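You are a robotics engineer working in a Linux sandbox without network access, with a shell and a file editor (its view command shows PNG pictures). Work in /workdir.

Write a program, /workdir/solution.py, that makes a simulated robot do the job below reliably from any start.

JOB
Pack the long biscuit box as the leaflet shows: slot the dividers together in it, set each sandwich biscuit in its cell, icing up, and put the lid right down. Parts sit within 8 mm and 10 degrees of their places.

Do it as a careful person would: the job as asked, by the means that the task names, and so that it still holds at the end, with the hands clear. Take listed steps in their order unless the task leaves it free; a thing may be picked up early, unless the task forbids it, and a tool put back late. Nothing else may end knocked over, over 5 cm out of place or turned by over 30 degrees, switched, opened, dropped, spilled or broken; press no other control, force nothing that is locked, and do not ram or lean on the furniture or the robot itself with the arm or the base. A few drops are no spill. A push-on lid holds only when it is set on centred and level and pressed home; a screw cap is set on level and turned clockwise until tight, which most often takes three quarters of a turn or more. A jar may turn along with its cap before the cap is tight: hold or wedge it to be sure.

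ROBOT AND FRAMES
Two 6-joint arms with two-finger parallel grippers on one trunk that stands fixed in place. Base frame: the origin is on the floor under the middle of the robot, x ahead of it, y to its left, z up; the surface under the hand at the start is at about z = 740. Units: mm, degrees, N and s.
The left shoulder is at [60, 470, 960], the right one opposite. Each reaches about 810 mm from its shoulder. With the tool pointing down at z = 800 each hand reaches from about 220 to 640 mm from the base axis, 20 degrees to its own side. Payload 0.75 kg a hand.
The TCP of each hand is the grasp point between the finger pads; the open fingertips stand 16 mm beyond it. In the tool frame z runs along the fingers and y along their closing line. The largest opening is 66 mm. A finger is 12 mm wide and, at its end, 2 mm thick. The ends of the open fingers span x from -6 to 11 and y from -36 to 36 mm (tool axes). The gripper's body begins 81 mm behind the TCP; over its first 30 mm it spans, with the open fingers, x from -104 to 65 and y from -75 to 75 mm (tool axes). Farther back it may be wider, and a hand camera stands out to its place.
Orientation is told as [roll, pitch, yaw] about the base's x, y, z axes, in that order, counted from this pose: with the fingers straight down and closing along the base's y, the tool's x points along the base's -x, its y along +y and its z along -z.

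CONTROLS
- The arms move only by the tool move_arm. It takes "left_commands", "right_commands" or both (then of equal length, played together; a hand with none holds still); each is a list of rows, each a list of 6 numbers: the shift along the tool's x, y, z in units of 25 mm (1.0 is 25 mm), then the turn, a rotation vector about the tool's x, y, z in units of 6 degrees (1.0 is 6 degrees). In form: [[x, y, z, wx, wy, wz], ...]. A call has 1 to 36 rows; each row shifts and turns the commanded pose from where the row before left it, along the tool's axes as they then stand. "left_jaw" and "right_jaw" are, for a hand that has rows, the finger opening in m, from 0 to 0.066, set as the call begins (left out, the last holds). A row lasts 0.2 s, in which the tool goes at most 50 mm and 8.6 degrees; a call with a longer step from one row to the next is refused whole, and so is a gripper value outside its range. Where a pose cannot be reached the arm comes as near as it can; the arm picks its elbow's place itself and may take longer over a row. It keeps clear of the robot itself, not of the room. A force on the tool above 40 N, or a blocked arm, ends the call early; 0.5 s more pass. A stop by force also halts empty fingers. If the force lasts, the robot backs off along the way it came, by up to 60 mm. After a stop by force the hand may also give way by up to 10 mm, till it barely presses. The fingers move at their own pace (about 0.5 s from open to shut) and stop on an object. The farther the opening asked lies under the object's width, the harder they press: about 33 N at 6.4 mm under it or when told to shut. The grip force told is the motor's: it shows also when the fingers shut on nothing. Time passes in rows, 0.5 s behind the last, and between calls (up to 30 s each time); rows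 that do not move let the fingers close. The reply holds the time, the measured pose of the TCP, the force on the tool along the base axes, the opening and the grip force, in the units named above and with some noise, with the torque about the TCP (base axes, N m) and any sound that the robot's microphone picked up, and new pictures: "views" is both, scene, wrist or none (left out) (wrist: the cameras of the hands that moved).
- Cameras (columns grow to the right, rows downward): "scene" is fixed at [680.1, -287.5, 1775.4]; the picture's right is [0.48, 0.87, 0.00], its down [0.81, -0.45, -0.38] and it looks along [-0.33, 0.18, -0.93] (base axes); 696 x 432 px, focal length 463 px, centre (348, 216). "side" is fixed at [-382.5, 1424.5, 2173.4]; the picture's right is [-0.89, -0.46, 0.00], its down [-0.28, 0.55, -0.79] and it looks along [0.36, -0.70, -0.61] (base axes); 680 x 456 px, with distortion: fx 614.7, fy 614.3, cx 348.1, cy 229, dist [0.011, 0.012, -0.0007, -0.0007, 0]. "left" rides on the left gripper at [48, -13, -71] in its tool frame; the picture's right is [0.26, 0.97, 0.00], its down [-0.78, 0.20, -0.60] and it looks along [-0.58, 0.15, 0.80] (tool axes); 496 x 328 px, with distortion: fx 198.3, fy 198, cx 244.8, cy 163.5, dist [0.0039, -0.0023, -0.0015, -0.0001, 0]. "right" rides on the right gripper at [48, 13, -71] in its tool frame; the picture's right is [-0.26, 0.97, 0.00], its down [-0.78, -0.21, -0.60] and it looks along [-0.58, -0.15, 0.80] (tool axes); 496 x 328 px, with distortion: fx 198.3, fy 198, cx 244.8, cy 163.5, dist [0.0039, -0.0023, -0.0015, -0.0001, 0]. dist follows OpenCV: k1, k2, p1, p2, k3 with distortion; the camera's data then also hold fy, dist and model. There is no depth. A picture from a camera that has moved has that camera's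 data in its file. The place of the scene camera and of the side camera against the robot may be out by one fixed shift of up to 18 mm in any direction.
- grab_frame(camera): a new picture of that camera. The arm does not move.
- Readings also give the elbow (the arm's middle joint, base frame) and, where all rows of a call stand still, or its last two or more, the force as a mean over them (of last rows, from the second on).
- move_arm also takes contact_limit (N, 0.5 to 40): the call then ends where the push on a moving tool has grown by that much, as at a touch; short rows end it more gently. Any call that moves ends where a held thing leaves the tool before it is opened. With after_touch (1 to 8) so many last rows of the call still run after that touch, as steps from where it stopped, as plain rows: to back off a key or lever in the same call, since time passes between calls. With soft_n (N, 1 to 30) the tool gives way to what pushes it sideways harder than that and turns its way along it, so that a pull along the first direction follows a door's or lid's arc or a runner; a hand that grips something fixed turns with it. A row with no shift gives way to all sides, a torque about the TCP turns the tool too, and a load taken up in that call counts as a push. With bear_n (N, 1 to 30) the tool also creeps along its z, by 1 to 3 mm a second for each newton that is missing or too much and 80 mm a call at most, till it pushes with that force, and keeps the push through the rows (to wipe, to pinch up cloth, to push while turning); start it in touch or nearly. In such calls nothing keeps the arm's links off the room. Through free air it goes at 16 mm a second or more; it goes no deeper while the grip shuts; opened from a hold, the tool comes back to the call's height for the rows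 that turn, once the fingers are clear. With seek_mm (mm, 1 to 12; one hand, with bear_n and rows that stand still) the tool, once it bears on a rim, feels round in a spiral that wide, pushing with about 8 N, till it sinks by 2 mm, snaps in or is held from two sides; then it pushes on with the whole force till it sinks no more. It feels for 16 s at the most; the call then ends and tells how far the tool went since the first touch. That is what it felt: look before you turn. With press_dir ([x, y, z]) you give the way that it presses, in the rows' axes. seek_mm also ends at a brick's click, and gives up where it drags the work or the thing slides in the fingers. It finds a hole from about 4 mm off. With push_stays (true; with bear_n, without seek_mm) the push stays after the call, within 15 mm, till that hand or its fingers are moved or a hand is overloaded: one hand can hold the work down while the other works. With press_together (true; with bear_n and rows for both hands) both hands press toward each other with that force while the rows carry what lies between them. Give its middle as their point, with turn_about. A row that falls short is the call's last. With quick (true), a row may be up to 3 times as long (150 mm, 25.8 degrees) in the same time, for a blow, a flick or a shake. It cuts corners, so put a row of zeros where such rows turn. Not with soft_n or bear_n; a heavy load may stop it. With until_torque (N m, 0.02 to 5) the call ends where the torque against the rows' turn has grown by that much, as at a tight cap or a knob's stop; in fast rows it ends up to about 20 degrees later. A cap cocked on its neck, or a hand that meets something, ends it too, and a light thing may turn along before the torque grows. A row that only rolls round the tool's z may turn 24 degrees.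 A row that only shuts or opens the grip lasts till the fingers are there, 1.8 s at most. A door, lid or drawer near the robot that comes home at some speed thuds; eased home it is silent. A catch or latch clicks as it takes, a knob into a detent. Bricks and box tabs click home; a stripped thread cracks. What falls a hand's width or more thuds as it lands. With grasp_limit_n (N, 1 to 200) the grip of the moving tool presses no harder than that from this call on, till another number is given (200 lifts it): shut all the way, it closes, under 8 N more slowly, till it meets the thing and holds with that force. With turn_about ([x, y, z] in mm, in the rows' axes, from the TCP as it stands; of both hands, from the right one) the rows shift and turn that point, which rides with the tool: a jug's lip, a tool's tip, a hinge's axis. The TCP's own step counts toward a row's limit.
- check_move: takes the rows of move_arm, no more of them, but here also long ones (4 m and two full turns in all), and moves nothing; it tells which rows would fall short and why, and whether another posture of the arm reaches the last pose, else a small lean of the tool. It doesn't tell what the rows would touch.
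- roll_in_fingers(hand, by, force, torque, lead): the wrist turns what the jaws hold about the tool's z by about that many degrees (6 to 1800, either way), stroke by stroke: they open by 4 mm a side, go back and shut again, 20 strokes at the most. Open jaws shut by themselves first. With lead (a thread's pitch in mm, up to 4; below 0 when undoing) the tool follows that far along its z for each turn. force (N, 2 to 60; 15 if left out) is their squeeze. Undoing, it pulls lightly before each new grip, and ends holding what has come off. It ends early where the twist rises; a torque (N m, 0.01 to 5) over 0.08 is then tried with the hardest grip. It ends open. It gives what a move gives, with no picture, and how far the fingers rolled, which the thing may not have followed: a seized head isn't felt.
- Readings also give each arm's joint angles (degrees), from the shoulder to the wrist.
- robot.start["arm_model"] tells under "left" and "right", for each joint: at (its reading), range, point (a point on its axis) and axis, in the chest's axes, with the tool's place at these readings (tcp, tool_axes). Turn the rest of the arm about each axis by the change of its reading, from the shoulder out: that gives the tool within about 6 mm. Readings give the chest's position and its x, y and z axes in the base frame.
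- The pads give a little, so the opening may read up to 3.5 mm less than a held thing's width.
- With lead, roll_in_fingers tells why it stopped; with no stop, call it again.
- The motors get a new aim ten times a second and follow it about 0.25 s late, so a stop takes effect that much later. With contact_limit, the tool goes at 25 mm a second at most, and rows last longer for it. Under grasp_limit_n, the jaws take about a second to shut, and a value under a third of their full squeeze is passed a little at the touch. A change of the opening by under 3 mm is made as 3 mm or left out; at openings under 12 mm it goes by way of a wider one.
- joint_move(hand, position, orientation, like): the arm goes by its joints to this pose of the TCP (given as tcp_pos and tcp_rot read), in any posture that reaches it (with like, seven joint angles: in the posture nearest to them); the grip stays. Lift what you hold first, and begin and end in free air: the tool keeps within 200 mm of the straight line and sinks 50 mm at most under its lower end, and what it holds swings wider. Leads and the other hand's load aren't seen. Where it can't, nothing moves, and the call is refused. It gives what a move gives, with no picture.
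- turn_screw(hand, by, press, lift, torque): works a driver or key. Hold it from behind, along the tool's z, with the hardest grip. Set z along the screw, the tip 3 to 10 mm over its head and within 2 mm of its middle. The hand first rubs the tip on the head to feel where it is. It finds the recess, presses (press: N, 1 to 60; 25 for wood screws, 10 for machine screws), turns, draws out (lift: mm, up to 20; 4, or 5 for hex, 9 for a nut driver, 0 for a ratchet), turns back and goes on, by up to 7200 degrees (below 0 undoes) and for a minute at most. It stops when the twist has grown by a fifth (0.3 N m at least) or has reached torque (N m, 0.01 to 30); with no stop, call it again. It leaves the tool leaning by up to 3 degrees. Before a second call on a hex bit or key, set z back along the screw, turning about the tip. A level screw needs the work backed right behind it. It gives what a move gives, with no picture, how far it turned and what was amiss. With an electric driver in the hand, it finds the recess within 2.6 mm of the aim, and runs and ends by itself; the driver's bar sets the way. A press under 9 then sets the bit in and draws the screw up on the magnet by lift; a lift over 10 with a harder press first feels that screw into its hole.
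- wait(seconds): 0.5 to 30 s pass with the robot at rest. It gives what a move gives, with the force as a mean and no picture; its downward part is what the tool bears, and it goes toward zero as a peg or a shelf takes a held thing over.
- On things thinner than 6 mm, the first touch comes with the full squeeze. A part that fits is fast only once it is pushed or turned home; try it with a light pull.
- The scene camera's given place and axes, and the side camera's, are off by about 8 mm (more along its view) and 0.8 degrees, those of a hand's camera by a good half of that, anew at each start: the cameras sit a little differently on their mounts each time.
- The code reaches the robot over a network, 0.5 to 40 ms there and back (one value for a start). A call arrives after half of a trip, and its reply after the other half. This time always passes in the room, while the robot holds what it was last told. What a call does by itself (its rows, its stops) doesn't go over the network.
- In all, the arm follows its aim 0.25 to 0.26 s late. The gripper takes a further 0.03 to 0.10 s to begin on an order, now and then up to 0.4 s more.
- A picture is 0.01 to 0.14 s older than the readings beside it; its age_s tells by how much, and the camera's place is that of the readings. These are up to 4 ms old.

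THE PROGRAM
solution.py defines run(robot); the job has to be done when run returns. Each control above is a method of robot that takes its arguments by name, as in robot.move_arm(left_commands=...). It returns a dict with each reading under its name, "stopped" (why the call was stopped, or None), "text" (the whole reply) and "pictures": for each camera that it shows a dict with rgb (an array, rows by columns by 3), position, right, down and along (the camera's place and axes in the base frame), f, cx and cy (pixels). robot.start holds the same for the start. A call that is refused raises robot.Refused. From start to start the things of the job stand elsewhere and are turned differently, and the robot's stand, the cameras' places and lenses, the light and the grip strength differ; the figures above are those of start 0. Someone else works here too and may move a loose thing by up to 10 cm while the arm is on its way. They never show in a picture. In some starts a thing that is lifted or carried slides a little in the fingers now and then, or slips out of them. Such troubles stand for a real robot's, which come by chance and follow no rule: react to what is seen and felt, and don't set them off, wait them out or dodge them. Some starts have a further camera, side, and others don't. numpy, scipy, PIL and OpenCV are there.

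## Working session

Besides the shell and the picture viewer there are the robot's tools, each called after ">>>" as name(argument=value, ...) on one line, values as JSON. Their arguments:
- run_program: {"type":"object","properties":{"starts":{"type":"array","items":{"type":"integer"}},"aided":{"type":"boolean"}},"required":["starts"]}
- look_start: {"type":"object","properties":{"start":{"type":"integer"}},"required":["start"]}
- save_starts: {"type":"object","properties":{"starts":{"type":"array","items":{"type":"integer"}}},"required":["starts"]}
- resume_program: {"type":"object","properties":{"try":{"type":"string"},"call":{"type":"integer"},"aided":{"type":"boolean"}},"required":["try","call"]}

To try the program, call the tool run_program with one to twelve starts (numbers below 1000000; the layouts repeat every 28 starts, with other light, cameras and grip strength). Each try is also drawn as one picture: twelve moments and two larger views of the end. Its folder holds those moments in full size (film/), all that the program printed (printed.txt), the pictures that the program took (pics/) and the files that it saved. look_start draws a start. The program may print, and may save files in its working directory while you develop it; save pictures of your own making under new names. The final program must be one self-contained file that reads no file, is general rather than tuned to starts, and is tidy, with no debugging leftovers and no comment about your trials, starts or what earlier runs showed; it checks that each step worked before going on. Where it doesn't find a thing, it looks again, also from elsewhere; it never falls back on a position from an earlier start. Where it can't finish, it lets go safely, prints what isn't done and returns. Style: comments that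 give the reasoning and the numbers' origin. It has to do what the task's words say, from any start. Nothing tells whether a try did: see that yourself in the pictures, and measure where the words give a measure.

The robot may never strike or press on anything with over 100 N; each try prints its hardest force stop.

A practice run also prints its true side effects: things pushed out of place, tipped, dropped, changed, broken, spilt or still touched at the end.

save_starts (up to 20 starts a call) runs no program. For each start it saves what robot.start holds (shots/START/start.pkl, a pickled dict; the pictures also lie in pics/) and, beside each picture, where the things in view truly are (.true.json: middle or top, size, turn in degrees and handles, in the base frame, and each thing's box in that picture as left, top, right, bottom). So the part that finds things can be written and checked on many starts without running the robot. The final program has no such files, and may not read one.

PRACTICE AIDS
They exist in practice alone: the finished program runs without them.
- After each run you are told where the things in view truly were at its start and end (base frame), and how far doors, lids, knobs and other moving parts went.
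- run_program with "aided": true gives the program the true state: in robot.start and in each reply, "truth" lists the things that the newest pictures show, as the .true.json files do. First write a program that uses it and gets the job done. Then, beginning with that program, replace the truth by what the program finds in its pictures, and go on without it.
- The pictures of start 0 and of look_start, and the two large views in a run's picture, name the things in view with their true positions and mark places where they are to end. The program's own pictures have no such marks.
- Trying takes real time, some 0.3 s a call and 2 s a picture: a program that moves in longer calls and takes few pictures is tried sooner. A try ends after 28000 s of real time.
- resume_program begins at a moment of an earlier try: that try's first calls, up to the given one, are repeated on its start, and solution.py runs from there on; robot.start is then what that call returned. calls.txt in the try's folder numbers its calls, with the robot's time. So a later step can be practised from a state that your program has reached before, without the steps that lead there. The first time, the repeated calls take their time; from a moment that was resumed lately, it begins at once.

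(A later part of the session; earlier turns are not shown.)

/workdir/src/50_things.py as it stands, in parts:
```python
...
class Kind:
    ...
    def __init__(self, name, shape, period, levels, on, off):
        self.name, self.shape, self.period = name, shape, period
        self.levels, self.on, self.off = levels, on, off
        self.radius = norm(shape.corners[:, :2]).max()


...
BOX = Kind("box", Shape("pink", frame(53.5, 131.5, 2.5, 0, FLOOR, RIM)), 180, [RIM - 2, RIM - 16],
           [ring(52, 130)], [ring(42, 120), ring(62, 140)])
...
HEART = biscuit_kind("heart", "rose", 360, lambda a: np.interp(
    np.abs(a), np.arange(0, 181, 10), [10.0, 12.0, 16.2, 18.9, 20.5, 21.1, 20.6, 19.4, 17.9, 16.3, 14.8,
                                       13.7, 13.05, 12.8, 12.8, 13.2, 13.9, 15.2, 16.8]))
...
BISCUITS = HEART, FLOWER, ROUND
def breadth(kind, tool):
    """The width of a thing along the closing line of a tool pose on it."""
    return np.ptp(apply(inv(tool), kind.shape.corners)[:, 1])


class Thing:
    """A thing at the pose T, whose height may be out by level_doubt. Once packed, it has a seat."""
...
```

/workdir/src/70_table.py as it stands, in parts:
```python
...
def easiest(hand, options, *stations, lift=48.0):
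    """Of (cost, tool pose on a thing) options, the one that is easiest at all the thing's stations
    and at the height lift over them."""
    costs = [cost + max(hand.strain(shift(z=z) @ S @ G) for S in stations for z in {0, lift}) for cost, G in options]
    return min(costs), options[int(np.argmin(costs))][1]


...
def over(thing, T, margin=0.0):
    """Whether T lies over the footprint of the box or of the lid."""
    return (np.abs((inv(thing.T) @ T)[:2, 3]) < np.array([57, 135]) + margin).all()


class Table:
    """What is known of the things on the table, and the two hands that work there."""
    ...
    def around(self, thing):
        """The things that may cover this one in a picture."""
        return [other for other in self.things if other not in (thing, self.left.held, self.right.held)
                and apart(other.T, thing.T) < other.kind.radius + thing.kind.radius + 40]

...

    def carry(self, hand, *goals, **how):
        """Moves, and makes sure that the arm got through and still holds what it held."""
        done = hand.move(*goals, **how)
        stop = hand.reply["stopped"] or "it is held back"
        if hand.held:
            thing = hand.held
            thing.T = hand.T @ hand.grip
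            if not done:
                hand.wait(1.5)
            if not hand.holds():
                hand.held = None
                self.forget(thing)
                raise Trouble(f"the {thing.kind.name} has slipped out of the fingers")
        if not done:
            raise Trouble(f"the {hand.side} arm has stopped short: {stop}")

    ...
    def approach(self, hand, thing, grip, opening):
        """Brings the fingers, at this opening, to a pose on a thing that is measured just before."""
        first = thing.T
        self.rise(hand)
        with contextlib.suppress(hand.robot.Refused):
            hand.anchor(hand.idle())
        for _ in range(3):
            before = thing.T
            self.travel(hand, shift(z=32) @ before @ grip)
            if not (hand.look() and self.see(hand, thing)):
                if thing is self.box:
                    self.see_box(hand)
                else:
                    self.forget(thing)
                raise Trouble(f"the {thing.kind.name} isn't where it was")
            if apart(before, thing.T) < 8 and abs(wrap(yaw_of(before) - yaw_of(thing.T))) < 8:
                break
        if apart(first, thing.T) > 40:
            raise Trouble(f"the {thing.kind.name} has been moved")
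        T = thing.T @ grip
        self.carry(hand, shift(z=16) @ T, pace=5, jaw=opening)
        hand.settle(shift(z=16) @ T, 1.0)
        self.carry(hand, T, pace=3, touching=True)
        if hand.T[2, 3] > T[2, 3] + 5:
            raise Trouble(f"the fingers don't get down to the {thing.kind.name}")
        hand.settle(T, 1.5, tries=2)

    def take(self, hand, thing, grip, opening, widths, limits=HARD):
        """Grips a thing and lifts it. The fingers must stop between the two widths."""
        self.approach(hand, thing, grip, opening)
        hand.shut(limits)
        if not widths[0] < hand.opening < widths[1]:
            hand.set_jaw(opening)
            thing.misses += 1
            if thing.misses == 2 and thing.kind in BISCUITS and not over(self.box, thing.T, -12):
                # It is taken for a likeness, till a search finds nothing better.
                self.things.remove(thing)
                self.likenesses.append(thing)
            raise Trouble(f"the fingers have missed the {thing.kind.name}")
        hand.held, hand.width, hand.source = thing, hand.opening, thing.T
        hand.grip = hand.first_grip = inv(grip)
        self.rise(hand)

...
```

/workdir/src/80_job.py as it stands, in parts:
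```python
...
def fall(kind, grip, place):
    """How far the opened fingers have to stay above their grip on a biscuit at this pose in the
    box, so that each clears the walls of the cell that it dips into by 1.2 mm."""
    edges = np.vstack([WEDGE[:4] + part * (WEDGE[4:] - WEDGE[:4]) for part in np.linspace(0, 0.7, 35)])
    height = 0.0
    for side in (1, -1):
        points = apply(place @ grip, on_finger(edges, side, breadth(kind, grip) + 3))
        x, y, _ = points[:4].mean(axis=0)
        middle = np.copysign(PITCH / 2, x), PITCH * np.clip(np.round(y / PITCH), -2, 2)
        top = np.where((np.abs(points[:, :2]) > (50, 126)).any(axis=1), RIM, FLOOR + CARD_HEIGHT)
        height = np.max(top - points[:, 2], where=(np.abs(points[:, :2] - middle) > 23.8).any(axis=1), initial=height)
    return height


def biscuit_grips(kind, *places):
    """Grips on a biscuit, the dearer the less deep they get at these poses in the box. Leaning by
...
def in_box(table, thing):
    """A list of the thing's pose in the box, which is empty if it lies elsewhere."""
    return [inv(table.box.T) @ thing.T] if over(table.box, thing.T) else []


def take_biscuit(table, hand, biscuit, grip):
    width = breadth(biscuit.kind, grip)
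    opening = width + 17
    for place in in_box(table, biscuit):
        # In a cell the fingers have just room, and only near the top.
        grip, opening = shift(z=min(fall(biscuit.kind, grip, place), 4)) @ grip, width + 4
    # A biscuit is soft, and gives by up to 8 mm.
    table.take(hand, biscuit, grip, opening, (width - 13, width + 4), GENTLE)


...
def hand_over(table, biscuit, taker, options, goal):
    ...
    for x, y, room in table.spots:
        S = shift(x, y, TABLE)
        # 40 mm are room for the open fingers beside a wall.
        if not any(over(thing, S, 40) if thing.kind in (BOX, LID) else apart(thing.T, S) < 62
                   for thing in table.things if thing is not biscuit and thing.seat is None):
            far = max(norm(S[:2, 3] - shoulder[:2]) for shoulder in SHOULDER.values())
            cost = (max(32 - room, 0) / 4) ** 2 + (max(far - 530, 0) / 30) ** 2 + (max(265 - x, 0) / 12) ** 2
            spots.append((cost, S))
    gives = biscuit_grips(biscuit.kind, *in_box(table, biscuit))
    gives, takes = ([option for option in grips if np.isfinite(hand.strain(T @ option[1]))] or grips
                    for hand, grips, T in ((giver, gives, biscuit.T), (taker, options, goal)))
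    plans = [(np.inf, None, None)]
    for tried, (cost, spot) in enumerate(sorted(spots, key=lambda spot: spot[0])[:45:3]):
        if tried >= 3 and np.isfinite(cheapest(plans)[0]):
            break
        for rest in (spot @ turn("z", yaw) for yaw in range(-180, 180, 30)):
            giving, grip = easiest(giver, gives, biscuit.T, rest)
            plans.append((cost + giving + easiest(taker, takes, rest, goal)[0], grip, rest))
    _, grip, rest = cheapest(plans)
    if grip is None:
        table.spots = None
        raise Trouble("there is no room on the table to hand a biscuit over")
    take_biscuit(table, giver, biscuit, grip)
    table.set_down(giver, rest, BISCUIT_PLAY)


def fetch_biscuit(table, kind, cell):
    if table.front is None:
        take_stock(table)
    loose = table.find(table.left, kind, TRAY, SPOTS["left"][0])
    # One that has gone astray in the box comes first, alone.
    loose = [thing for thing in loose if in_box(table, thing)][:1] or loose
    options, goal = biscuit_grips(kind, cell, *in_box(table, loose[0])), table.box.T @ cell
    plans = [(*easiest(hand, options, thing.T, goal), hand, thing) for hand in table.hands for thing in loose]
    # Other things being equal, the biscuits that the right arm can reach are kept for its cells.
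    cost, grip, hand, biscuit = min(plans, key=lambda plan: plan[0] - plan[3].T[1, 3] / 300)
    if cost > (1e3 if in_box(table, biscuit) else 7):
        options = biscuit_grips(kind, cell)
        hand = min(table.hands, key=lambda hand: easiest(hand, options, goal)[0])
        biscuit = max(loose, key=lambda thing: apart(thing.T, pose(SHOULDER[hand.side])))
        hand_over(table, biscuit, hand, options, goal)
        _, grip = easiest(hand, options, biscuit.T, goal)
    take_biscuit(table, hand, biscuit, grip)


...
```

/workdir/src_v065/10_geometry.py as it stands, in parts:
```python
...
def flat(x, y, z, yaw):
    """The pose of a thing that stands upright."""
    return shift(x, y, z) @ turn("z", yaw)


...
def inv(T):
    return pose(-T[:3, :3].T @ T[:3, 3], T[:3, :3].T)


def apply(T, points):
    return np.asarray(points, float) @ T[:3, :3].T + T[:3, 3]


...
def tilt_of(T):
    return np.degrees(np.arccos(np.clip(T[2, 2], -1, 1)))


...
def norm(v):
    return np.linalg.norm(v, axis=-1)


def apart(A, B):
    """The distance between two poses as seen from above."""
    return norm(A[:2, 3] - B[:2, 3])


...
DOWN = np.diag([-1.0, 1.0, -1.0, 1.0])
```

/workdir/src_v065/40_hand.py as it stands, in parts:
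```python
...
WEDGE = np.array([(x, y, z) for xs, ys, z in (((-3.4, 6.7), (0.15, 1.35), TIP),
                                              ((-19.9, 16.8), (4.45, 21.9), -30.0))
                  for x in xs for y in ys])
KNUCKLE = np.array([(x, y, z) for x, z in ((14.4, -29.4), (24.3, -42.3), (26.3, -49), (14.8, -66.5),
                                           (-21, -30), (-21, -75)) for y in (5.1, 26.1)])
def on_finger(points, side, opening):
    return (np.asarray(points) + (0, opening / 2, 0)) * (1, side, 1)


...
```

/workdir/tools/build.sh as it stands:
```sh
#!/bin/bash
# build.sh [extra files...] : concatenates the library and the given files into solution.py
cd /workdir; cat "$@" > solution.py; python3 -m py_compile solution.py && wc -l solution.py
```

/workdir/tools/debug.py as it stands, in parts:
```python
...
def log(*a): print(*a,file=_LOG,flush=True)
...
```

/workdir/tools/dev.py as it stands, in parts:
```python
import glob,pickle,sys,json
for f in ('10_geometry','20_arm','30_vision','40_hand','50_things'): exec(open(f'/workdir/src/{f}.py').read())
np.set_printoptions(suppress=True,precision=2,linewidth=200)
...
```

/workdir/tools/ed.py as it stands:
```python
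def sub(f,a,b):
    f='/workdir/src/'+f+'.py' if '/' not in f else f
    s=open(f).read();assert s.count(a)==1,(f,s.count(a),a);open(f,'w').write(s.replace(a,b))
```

```bash
cd /workdir && for r in runs/069_start*; do echo == $r; grep "^shut" $r/log.txt | grep -v "200.0\|25.0,\|() " | cut -c1-34 | tr '\n' ';'; echo; done; grep -n "def fall" -B8 -A3 src/80_job.py | head -5; sed -n 175,260p src/30_vision.py
```

```text
== runs/069_start214
shut left 29.2 4.3 (1.0,) 9 [433.5;shut left 29.6 4.1 (1.0,) 2 [371.6;shut left 30.2 3.8 (1.0,) 2 [566.6;shut left 29.1 3.7 (1.0,) 2 [509.2;shut left 30.2 3.0 (1.0,) 2 [436.2;shut right 30.2 3.1 (1.0,) 7 [293.;shut left 30.6 3.1 (1.0,) 14 [364.;shut left 30.0 3.6 (1.0,) 2 [369.6;shut left 30.3 4.1 (1.0,) 2 [565.3;shut left 30.7 2.5 (1.0,) 2 [501.6;shut left 30.2 3.5 (1.0,) 2 [437.2;shut right 29.8 3.1 (1.0,) 4 [295.;
== runs/069_start219
shut right 30.7 2.8 (1.0,) 4 [372.;shut left 29.3 3.8 (1.0,) 2 [375.6;shut right 30.2 3.5 (1.0,) 2 [311.;shut left 31.9 3.5 (1.0,) 2 [573.3;shut right 31.6 3.6 (1.0,) 2 [313.;shut right 30.7 3.3 (1.0,) 5 [435.;shut left 30.7 3.7 (1.0,) 2 [437.6;shut right 31.6 2.4 (1.0,) 3 [311.;shut left 30.4 3.5 (1.0,) 2 [377.5;shut left 29.0 7.5 (1.0,) 2 [514.2;shut left 31.3 3.0 (1.0,) 2 [512.2;shut right 32.5 4.0 (1.0,) 9 [314.;shut left 32.5 2.8 (1.0,) 5 [570.3;shut right 31.3 4.2 (1.0,) 7 [313.;shut left 31.0 2.7 (1.0,) 2 [499.9;shut right 30.2 3.6 (1.0,) 2 [307.;shut left 29.9 4.3 (1.0,) 7 [443.1;shut right 30.2 3.8 (1.0,) 4 [311.;
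== runs/069_start220
shut left 32.8 2.1 (1.0,) 18 [484.;shut left 33.2 0.9 (1.0,) 18 [461.;shut left 33.2 3.1 (1.0,) 9 [596.8;shut left 31.9 2.6 (1.0,) 8 [463.7;shut right 34.5 2.3 (1.0,) 2 [320.;shut left 31.9 2.3 (1.0,) 8 [396.6;shut right 31.9 1.9 (1.0,) 10 [309;shut left 31.7 3.4 (1.0,) 15 [394.;shut left 31.2 3.4 (1.0,) 15 [398.;shut left 33.9 2.2 (1.0,) 7 [594.1;shut left 32.6 2.2 (1.0,) 16 [526.;shut right 31.9 2.6 (1.0,) 11 [309;
== runs/069_start221
shut left 30.8 3.1 (1.0,) 2 [410.9;shut left 29.6 3.8 (1.0,) 2 [469.5;shut left 31.2 3.8 (1.0,) 2 [537.8;shut left 31.5 2.6 (1.0,) 2 [472.2;shut right 32.5 3.2 (1.0,) 9 [271.;shut left 30.6 2.9 (1.0,) 5 [342.7;shut right 29.4 4.2 (1.0,) 14 [270;shut left 29.8 3.5 (1.0,) 2 [340.9;shut left 30.6 3.0 (1.0,) 2 [406.2;shut left 31.7 2.7 (1.0,) 2 [535.3;shut left 29.6 3.5 (1.0,) 2 [404.3;shut right 29.4 2.9 (1.0,) 3 [271.;shut left 30.8 2.8 (1.0,) 7 [337.6;shut right 30.8 2.8 (1.0,) 2 [271.;
== runs/069_start222
shut right 30.0 3.6 (1.0,) 2 [417.;shut left 30.0 3.3 (1.0,) 5 [461.4;shut left 31.1 3.3 (1.0,) 3 [587.9;shut right 30.5 3.8 (1.0,) 2 [303.;shut left 30.8 2.4 (1.0,) 2 [505.7;shut right 32.7 3.6 (1.0,) 12 [307;shut left 30.5 3.5 (1.0,) 5 [540.1;shut right 31.6 2.7 (1.0,) 12 [301;shut left 30.0 3.7 (1.0,) 2 [377.8;shut left 30.0 3.4 (1.0,) 2 [483.3;shut left 31.9 3.5 (1.0,) 6 [606.0;shut left 31.3 2.5 (1.0,) 3 [391.6;shut right 30.5 2.5 (1.0,) 4 [302.;shut left 30.5 3.2 (1.0,) 2 [443.4;shut right 29.4 3.6 (1.0,) 2 [301.;
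== runs/069_start92
shut left 29.6 3.9 (1.0,) 7 [376.2;shut left 30.2 2.7 (1.0,) 5 [398.0;shut left 29.8 3.9 (1.0,) 3 [544.1;shut left 31.0 2.5 (1.0,) 2 [446.1;shut right 33.8 2.4 (1.0,) 7 [267.;shut left 30.2 3.6 (1.0,) 2 [313.7;shut right 29.1 3.9 (1.0,) 2 [263.;shut left 29.3 4.7 (1.0,) 12 [326.;shut left 29.8 3.2 (1.0,) 4 [413.1;shut left 31.0 3.0 (1.0,) 2 [524.2;shut left 30.8 2.5 (1.0,) 10 [473.;shut left 29.3 3.2 (1.0,) 4 [346.0;shut right 29.3 3.3 (1.0,) 7 [254.;
174-HOLDS = {HEART: [(x, y, yaw + half) for half in (0, 180) for x, y, yaw in ((6.6, 0, 0), (2, -3.8, 44), (2, 3.8, -44))],
175-         FLOWER: [(0, 0, yaw) for yaw in range(30, 360, 60)],
176-         ROUND: [(0, 0, yaw) for yaw in range(0, 360, 15)]}
177-# The fingers pass their limit by up to 3 N, which then stays well under the 7 N that dent baked goods.
178-GENTLE = 1.0, 1.0, 1.0, 1.5, 1.5, 2.0, 2.0, 2.5, 2.5, 3.0
            alike = np.where(hit < behind, {shape.colour, self.colour} in ({self.colour}, {"pink", "rose"}), alike)
            behind = np.minimum(hit, behind)
        keep &= backed | ~alike
        return points[keep], tangents[keep]


def normals(view, T, points, tangents):
    pixels = view.project(apply(T, points))
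    along = view.project(apply(T, points + 0.2 * tangents)) - pixels
    along /= np.maximum(norm(along), 1e-9)[:, None]
    return pixels, np.stack([along[:, 1], -along[:, 0]], axis=-1)


def find_edges(view, colour, pixels, out, reach):
    """How far along each normal the colour ends (pixels), and how clearly (0 to 1)."""
    t = np.arange(-reach - 3, reach + 3.01, 0.5)
    along = out[:, ::-1] * (-1, 1)
    spots = (pixels[:, None, None] + t[:, None, None] * out[:, None, None]
             + np.array([-1.0, 0.0, 1.0])[:, None] * along[:, None, None])
    share = sample(view.share(colour), spots).mean(axis=2)
    free = view.shows(spots[:, :, 1], 0)
    drop = (share[:, 3:-9] - share[:, 9:-3]) * free[:, 3:-9] * free[:, 9:-3]
    best = (drop * (1 - 0.4 * (t[6:-6] / reach) ** 2)).argmax(axis=1)
    rows = np.arange(len(pixels))
    clear = drop[rows, best]
    # The colour share leans toward the brighter side of an edge; the steepest change of the
    # raw colour nearby doesn't.
    rgb = sample(view.rgb, spots).mean(axis=2)
    near = rgb[rows[:, None], best[:, None] + np.arange(1, 12)]
    change = near[:, 2:4].mean(axis=1) - near[:, 7:9].mean(axis=1)
    slope = ((near[:, :-2] - near[:, 2:]) * change[:, None]).sum(axis=2)
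    peak = slope[:, 1:-1].argmax(axis=1) + 1
    a, b, c = (slope[rows, peak + k] for k in (-1, 0, 1))
    fine = np.clip(0.5 * (a - c) / np.minimum(a - 2 * b + c, -1e-6), -0.7, 0.7)
    return t[best + 6] + 0.5 * (peak - 4 + fine), clear


class Fit:
    """The outcome of fit_outline."""

    def __init__(self, x, information, matched, expected):
        self.x, self.information = x, information
        self.matched, self.share = matched, matched / max(expected, 1)


def fit_outline(view, place, sigma, others=lambda x: [], reaches=(12, 6, 3, 2), start=None):
    """Finds the parameters x that lay the outlines of place(x) on the picture's edges.

    place(x) lists (shape, pose in the camera's frame), and others(x) what else may be in the
    way; x is expected within sigma of zero.
    The search narrows through reaches (pixels), and stray edges are weighted out.
    """
    sigma = np.asarray(sigma, float)
    x = np.zeros(len(sigma)) if start is None else np.array(start, float)
    information, matched, expected = np.zeros((len(x), len(x))), 0, 0
    for reach in reaches:
        placed = place(x)
        found, expected = [], 0
        for i, (shape, T) in enumerate(placed):
            points, tangents = shape.outline(view, T, others(x) + placed[:i] + placed[i + 1:])
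            pixels, out = normals(view, T, points, tangents)
            offset, clear = find_edges(view, shape.colour, pixels, out, reach)
            good = clear > 0.25
            found.append((points[good], out[good], (pixels + offset[:, None] * out)[good], clear[good]))
            expected += len(points)
        trust = np.concatenate([f[3] for f in found])
        if len(trust) < 6:
            return Fit(x, information * 0, 0, expected)

        def misses(v):
            return np.concatenate([((view.project(apply(T, points)) - edge) * out).sum(axis=1)
                                   for (_, T), (points, out, edge, _) in zip(place(v), found)])

        for scale in (reach / 2, reach / 4, reach / 6):
            miss = misses(x)
            J = np.stack([(misses(x + 0.01 * e) - miss) / 0.01 for e in np.eye(len(x))], axis=1)
            # Neighbouring points share their errors, so each counts as if it were 1 px uncertain.
            weight = trust / (1 + (miss / max(scale, 0.5)) ** 2) ** 2
            information = J.T @ (J * weight[:, None])
            x = x - np.linalg.solve(information + np.diag(sigma ** -2.0),
                                    J.T @ (weight * miss) + x / sigma ** 2)
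        matched = int((np.abs(misses(x)) < 1.0).sum())
    return Fit(x, information, matched, expected)


class Contour(Shape):
```

```bash
cd /workdir && cp -r src src_v069 && python3 - <<'E'
exec(open('/workdir/tools/ed.py').read())
sub('40_hand','''KNUCKLE = np.array(''','''WEDGE_EDGES = np.vstack([WEDGE[:4] + part * (WEDGE[4:] - WEDGE[:4]) for part in np.linspace(0, 0.7, 35)])
KNUCKLE = np.array(''')
sub('50_things','''        self.radius = norm(shape.corners[:, :2]).max()
''','''        self.radius, self.height = norm(shape.corners[:, :2]).max(), shape.corners[:, 2].max()
        self.sides = ConvexHull(shape.corners[:, :2]).equations
''')
sub('80_job','''    edges = np.vstack([WEDGE[:4] + part * (WEDGE[4:] - WEDGE[:4]) for part in np.linspace(0, 0.7, 35)])
    height = 0.0
    for side in (1, -1):
        points = apply(place @ grip, on_finger(edges, side, breadth(kind, grip) + 3))
''','''    height = 0.0
    for side in (1, -1):
        points = apply(place @ grip, on_finger(WEDGE_EDGES, side, breadth(kind, grip) + 3))
''')
sub('80_job','''def take_biscuit(table, hand, biscuit, grip):
    width = breadth(biscuit.kind, grip)
    opening = width + 17
''','''def leeway(table, biscuit, grip):
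    """The room that a biscuit's neighbours leave beside the fingers, when these just touch it."""
    fingers = np.vstack([on_finger(WEDGE_EDGES, side, breadth(biscuit.kind, grip)) for side in (1, -1)])
    room = np.inf
    for other in [] if in_box(table, biscuit) else table.around(biscuit):
        points = apply(inv(other.T) @ biscuit.T @ grip, fingers)
        low, sides = points[points[:, 2] < other.kind.height + 3, :2], other.kind.sides
        room = np.min((low @ sides[:, :2].T + sides[:, 2]).max(axis=1), initial=room)
    return room


def roomy(table, biscuit, options):
    """The same grips, the dearer the less leeway they have. A finger that comes down on a
    neighbour's edge flips it up."""
    return [(cost + (max(12 - leeway(table, biscuit, grip), 0) / 2) ** 2, grip) for cost, grip in options]


def take_biscuit(table, hand, biscuit, grip):
    width = breadth(biscuit.kind, grip)
    # The fingers go down midway between the biscuit and a close neighbour.
    opening = width + np.clip(leeway(table, biscuit, grip), 6, 17)
''')
sub('80_job','''    gives = biscuit_grips(biscuit.kind, *in_box(table, biscuit))
''','''    gives = roomy(table, biscuit, biscuit_grips(biscuit.kind, *in_box(table, biscuit)))
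''')
sub('80_job','''    plans = [(*easiest(hand, options, thing.T, goal), hand, thing) for hand in table.hands for thing in loose]
''','''    plans = [(*easiest(hand, roomy(table, thing, options), thing.T, goal), hand, thing)
             for hand in table.hands for thing in loose]
''')
sub('80_job','''        _, grip = easiest(hand, options, biscuit.T, goal)
''','''        _, grip = easiest(hand, roomy(table, biscuit, options), biscuit.T, goal)
''')
E
cat tools/ed.py; ls tools; grep -n "mock" tools/* | head
```

```text
def sub(f,a,b):
    f='/workdir/src/'+f+'.py' if '/' not in f else f
    s=open(f).read();assert s.count(a)==1,(f,s.count(a),a);open(f,'w').write(s.replace(a,b))
an_grip3.py
an_grip4.py
base.py
build.sh
debug.py
dev.py
e1.py
e10.py
e11.py
e12.py
e13.py
e14.py
e15.py
e16.py
e17.py
e2.py
e3.py
e4.py
e5.py
e6.py
e7.py
e8.py
e9.py
ed.py
geo.py
gr.py
gr2.py
kin0.py
lay.py
lids.json
mock.py
mont.py
multi.py
rep.py
show.py
sum.py
sum.sh
t1.py
t10.py
t11.py
t12.py
t13.py
t14.py
t15.py
t16.py
t17.py
t18.py
t19.py
t2.py
t20.py
t21.py
t22.py
t23.py
t24.py
t25.py
t26.py
t27.py
t28.py
t29.py
t3.py
t30.py
t31.py
t32.py
t33.py
t34.py
t4.py
t40.py
t41.py
t42.py
t43.py
t44.py
t45.py
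t46.py
t47.py
t48.py
t49.py
t5.py
t50.py
t51.py
t52.py
t53.py
t54.py
t6.py
t7.py
t8.py
t9.py
truth.py
unused.py
x_anchor.py
x_film.py
x_grip.py
x_grip2.py
x_grip3.py
x_grip4.py
x_wedge.py
zoom.py
tools/mock.py:1:"""Kinematic stand-in: python3 tools/mock.py start [seed]; runs solution.py in /workdir/runs/mock<start>"""
tools/mock.py:5:d=f'/workdir/runs/mock{start}';os.makedirs(d,exist_ok=True);os.chdir(d)
tools/mock.py:123:print(f'mock {start}: t={m.t:.0f} calls={m.calls} pics={m.pics} real={time.time()-t0:.0f}',' '.join(out))
```

```bash
cd /workdir && python3 - <<'E'
exec(open('/workdir/tools/ed.py').read())
sub('70_table','''            thing.misses += 1
            if thing.misses == 2 and thing.kind in BISCUITS and not over(self.box, thing.T, -12):
                # It is taken for a likeness, till a search finds nothing better.
                self.things.remove(thing)
                self.likenesses.append(thing)
''','''            self.miss(thing)
''')
sub('70_table','''    def carry(self, hand, *goals, **how):
''','''    def miss(self, thing):
        """A biscuit that twice can't be taken counts as a likeness, till a search finds nothing better."""
        thing.misses += 1
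        if thing.misses == 2 and thing.kind in BISCUITS and not over(self.box, thing.T, -12):
            self.things.remove(thing)
            self.likenesses.append(thing)

    def carry(self, hand, *goals, **how):
''')
sub('70_table','''        if apart(first, thing.T) > 40:
''','''        # The grip was chosen for the first place, and for the neighbours there.
        if apart(first, thing.T) > min(0.7 * thing.kind.radius, 40):
''')
sub('80_job','''        table.spots = None
        raise''','''        table.spots = None
        table.miss(biscuit)
        raise''')
E
tools/build.sh src/*.py tools/debug.py; python3 - <<'E'
import re,glob,numpy as np
# how far does the close view move a biscuit from its stock estimate?
import sys;sys.path.insert(0,'/workdir')
D=[]
for f in sorted(glob.glob('/workdir/runs/06[689]*/log.txt')):
    known=[]
    for l in open(f):
        m=re.match(r'\s+-> (heart|flower|round biscuit) \[(\S+) (\S+) (\S+)\]',l)
        if m:
            p=np.array([float(m[2]),float(m[3])])
            c=[(np.linalg.norm(p-q),i) for i,(k,q) in enumerate(known) if k==m[1] and np.linalg.norm(p-q)<35]
            if c: d,i=min(c);D.append(d);known[i]=(m[1],p)
            else: known.append((m[1],p))
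print(len(D),np.percentile(D,[50,90,95,99,100]).round(1),np.sort(D)[-15:].round())
E
```

```text
1745 solution.py
330 [ 4.2  9.1 11.9 15.4 29.5] [12. 12. 12. 12. 12. 13. 14. 14. 15. 15. 15. 16. 18. 21. 29.]
```

```bash
cd /workdir && python3 - <<'E'
exec(open('/workdir/tools/ed.py').read())
sub('70_table','min(0.7 * thing.kind.radius, 40)','min(thing.kind.radius, 40)')
E
tools/build.sh src/*.py tools/debug.py; python3 - <<'E'
import sys,numpy as np,time
sys.path.insert(0,'/workdir')
src=''.join(open(f).read() for f in sorted(__import__('glob').glob('/workdir/src/*.py')))
g={};exec(src,g)
globals().update(g)
t=Table.__new__(Table)
class H: held=None
t.left=t.right=H();t.box=Thing(BOX,flat(400,-130,740,0))
for kind in BISCUITS:
  for d in (66,48):
    b=Thing(kind,flat(450,200,744,0));t.things=[t.box,b]+[Thing(HEART,flat(450+dx,200+dy,744,0)) for dx,dy in ((66,0),(-66,0),(0,d),(0,-66))]
    t0=time.time();o=biscuit_grips(kind)
    print(kind.name,d,np.round([leeway(t,b,G) for c,G in o if tilt_of(G@DOWN)<1][:12]),'lean35',np.round([leeway(t,b,G) for c,G in o if 34<tilt_of(G@DOWN)<36][:6]),round(time.time()-t0,3))
E
```

```text
1745 solution.py
heart 66 [21. 20. 22. 21. 19. 21.] lean35 [22. 13. 14. 19. 21. 22.] 0.004
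heart 48 [ 5. 14.  4.  5. 16.  3.] lean35 [ 6. 13. -4.  5.  7.  7.] 0.004
flower 66 [24. 24. 24. 23. 25. 24.] lean35 [18. 23. 18. 18. 22. 18.] 0.004
flower 48 [ 8. 20.  6.  9. 21.  6.] lean35 [11. 22.  9.  0. 13.  0.] 0.004
round biscuit 66 [22. 23. 22. 24. 20. 21. 22. 20. 23. 24. 22. 23.] lean35 [24. 20. 17. 17. 17. 18.] 0.015
round biscuit 48 [ 5.  5.  7. 13. 18. 21. 20. 15.  9.  6.  4.  5.] lean35 [ 7.  7. 11. 15. 17. 18.] 0.015
```

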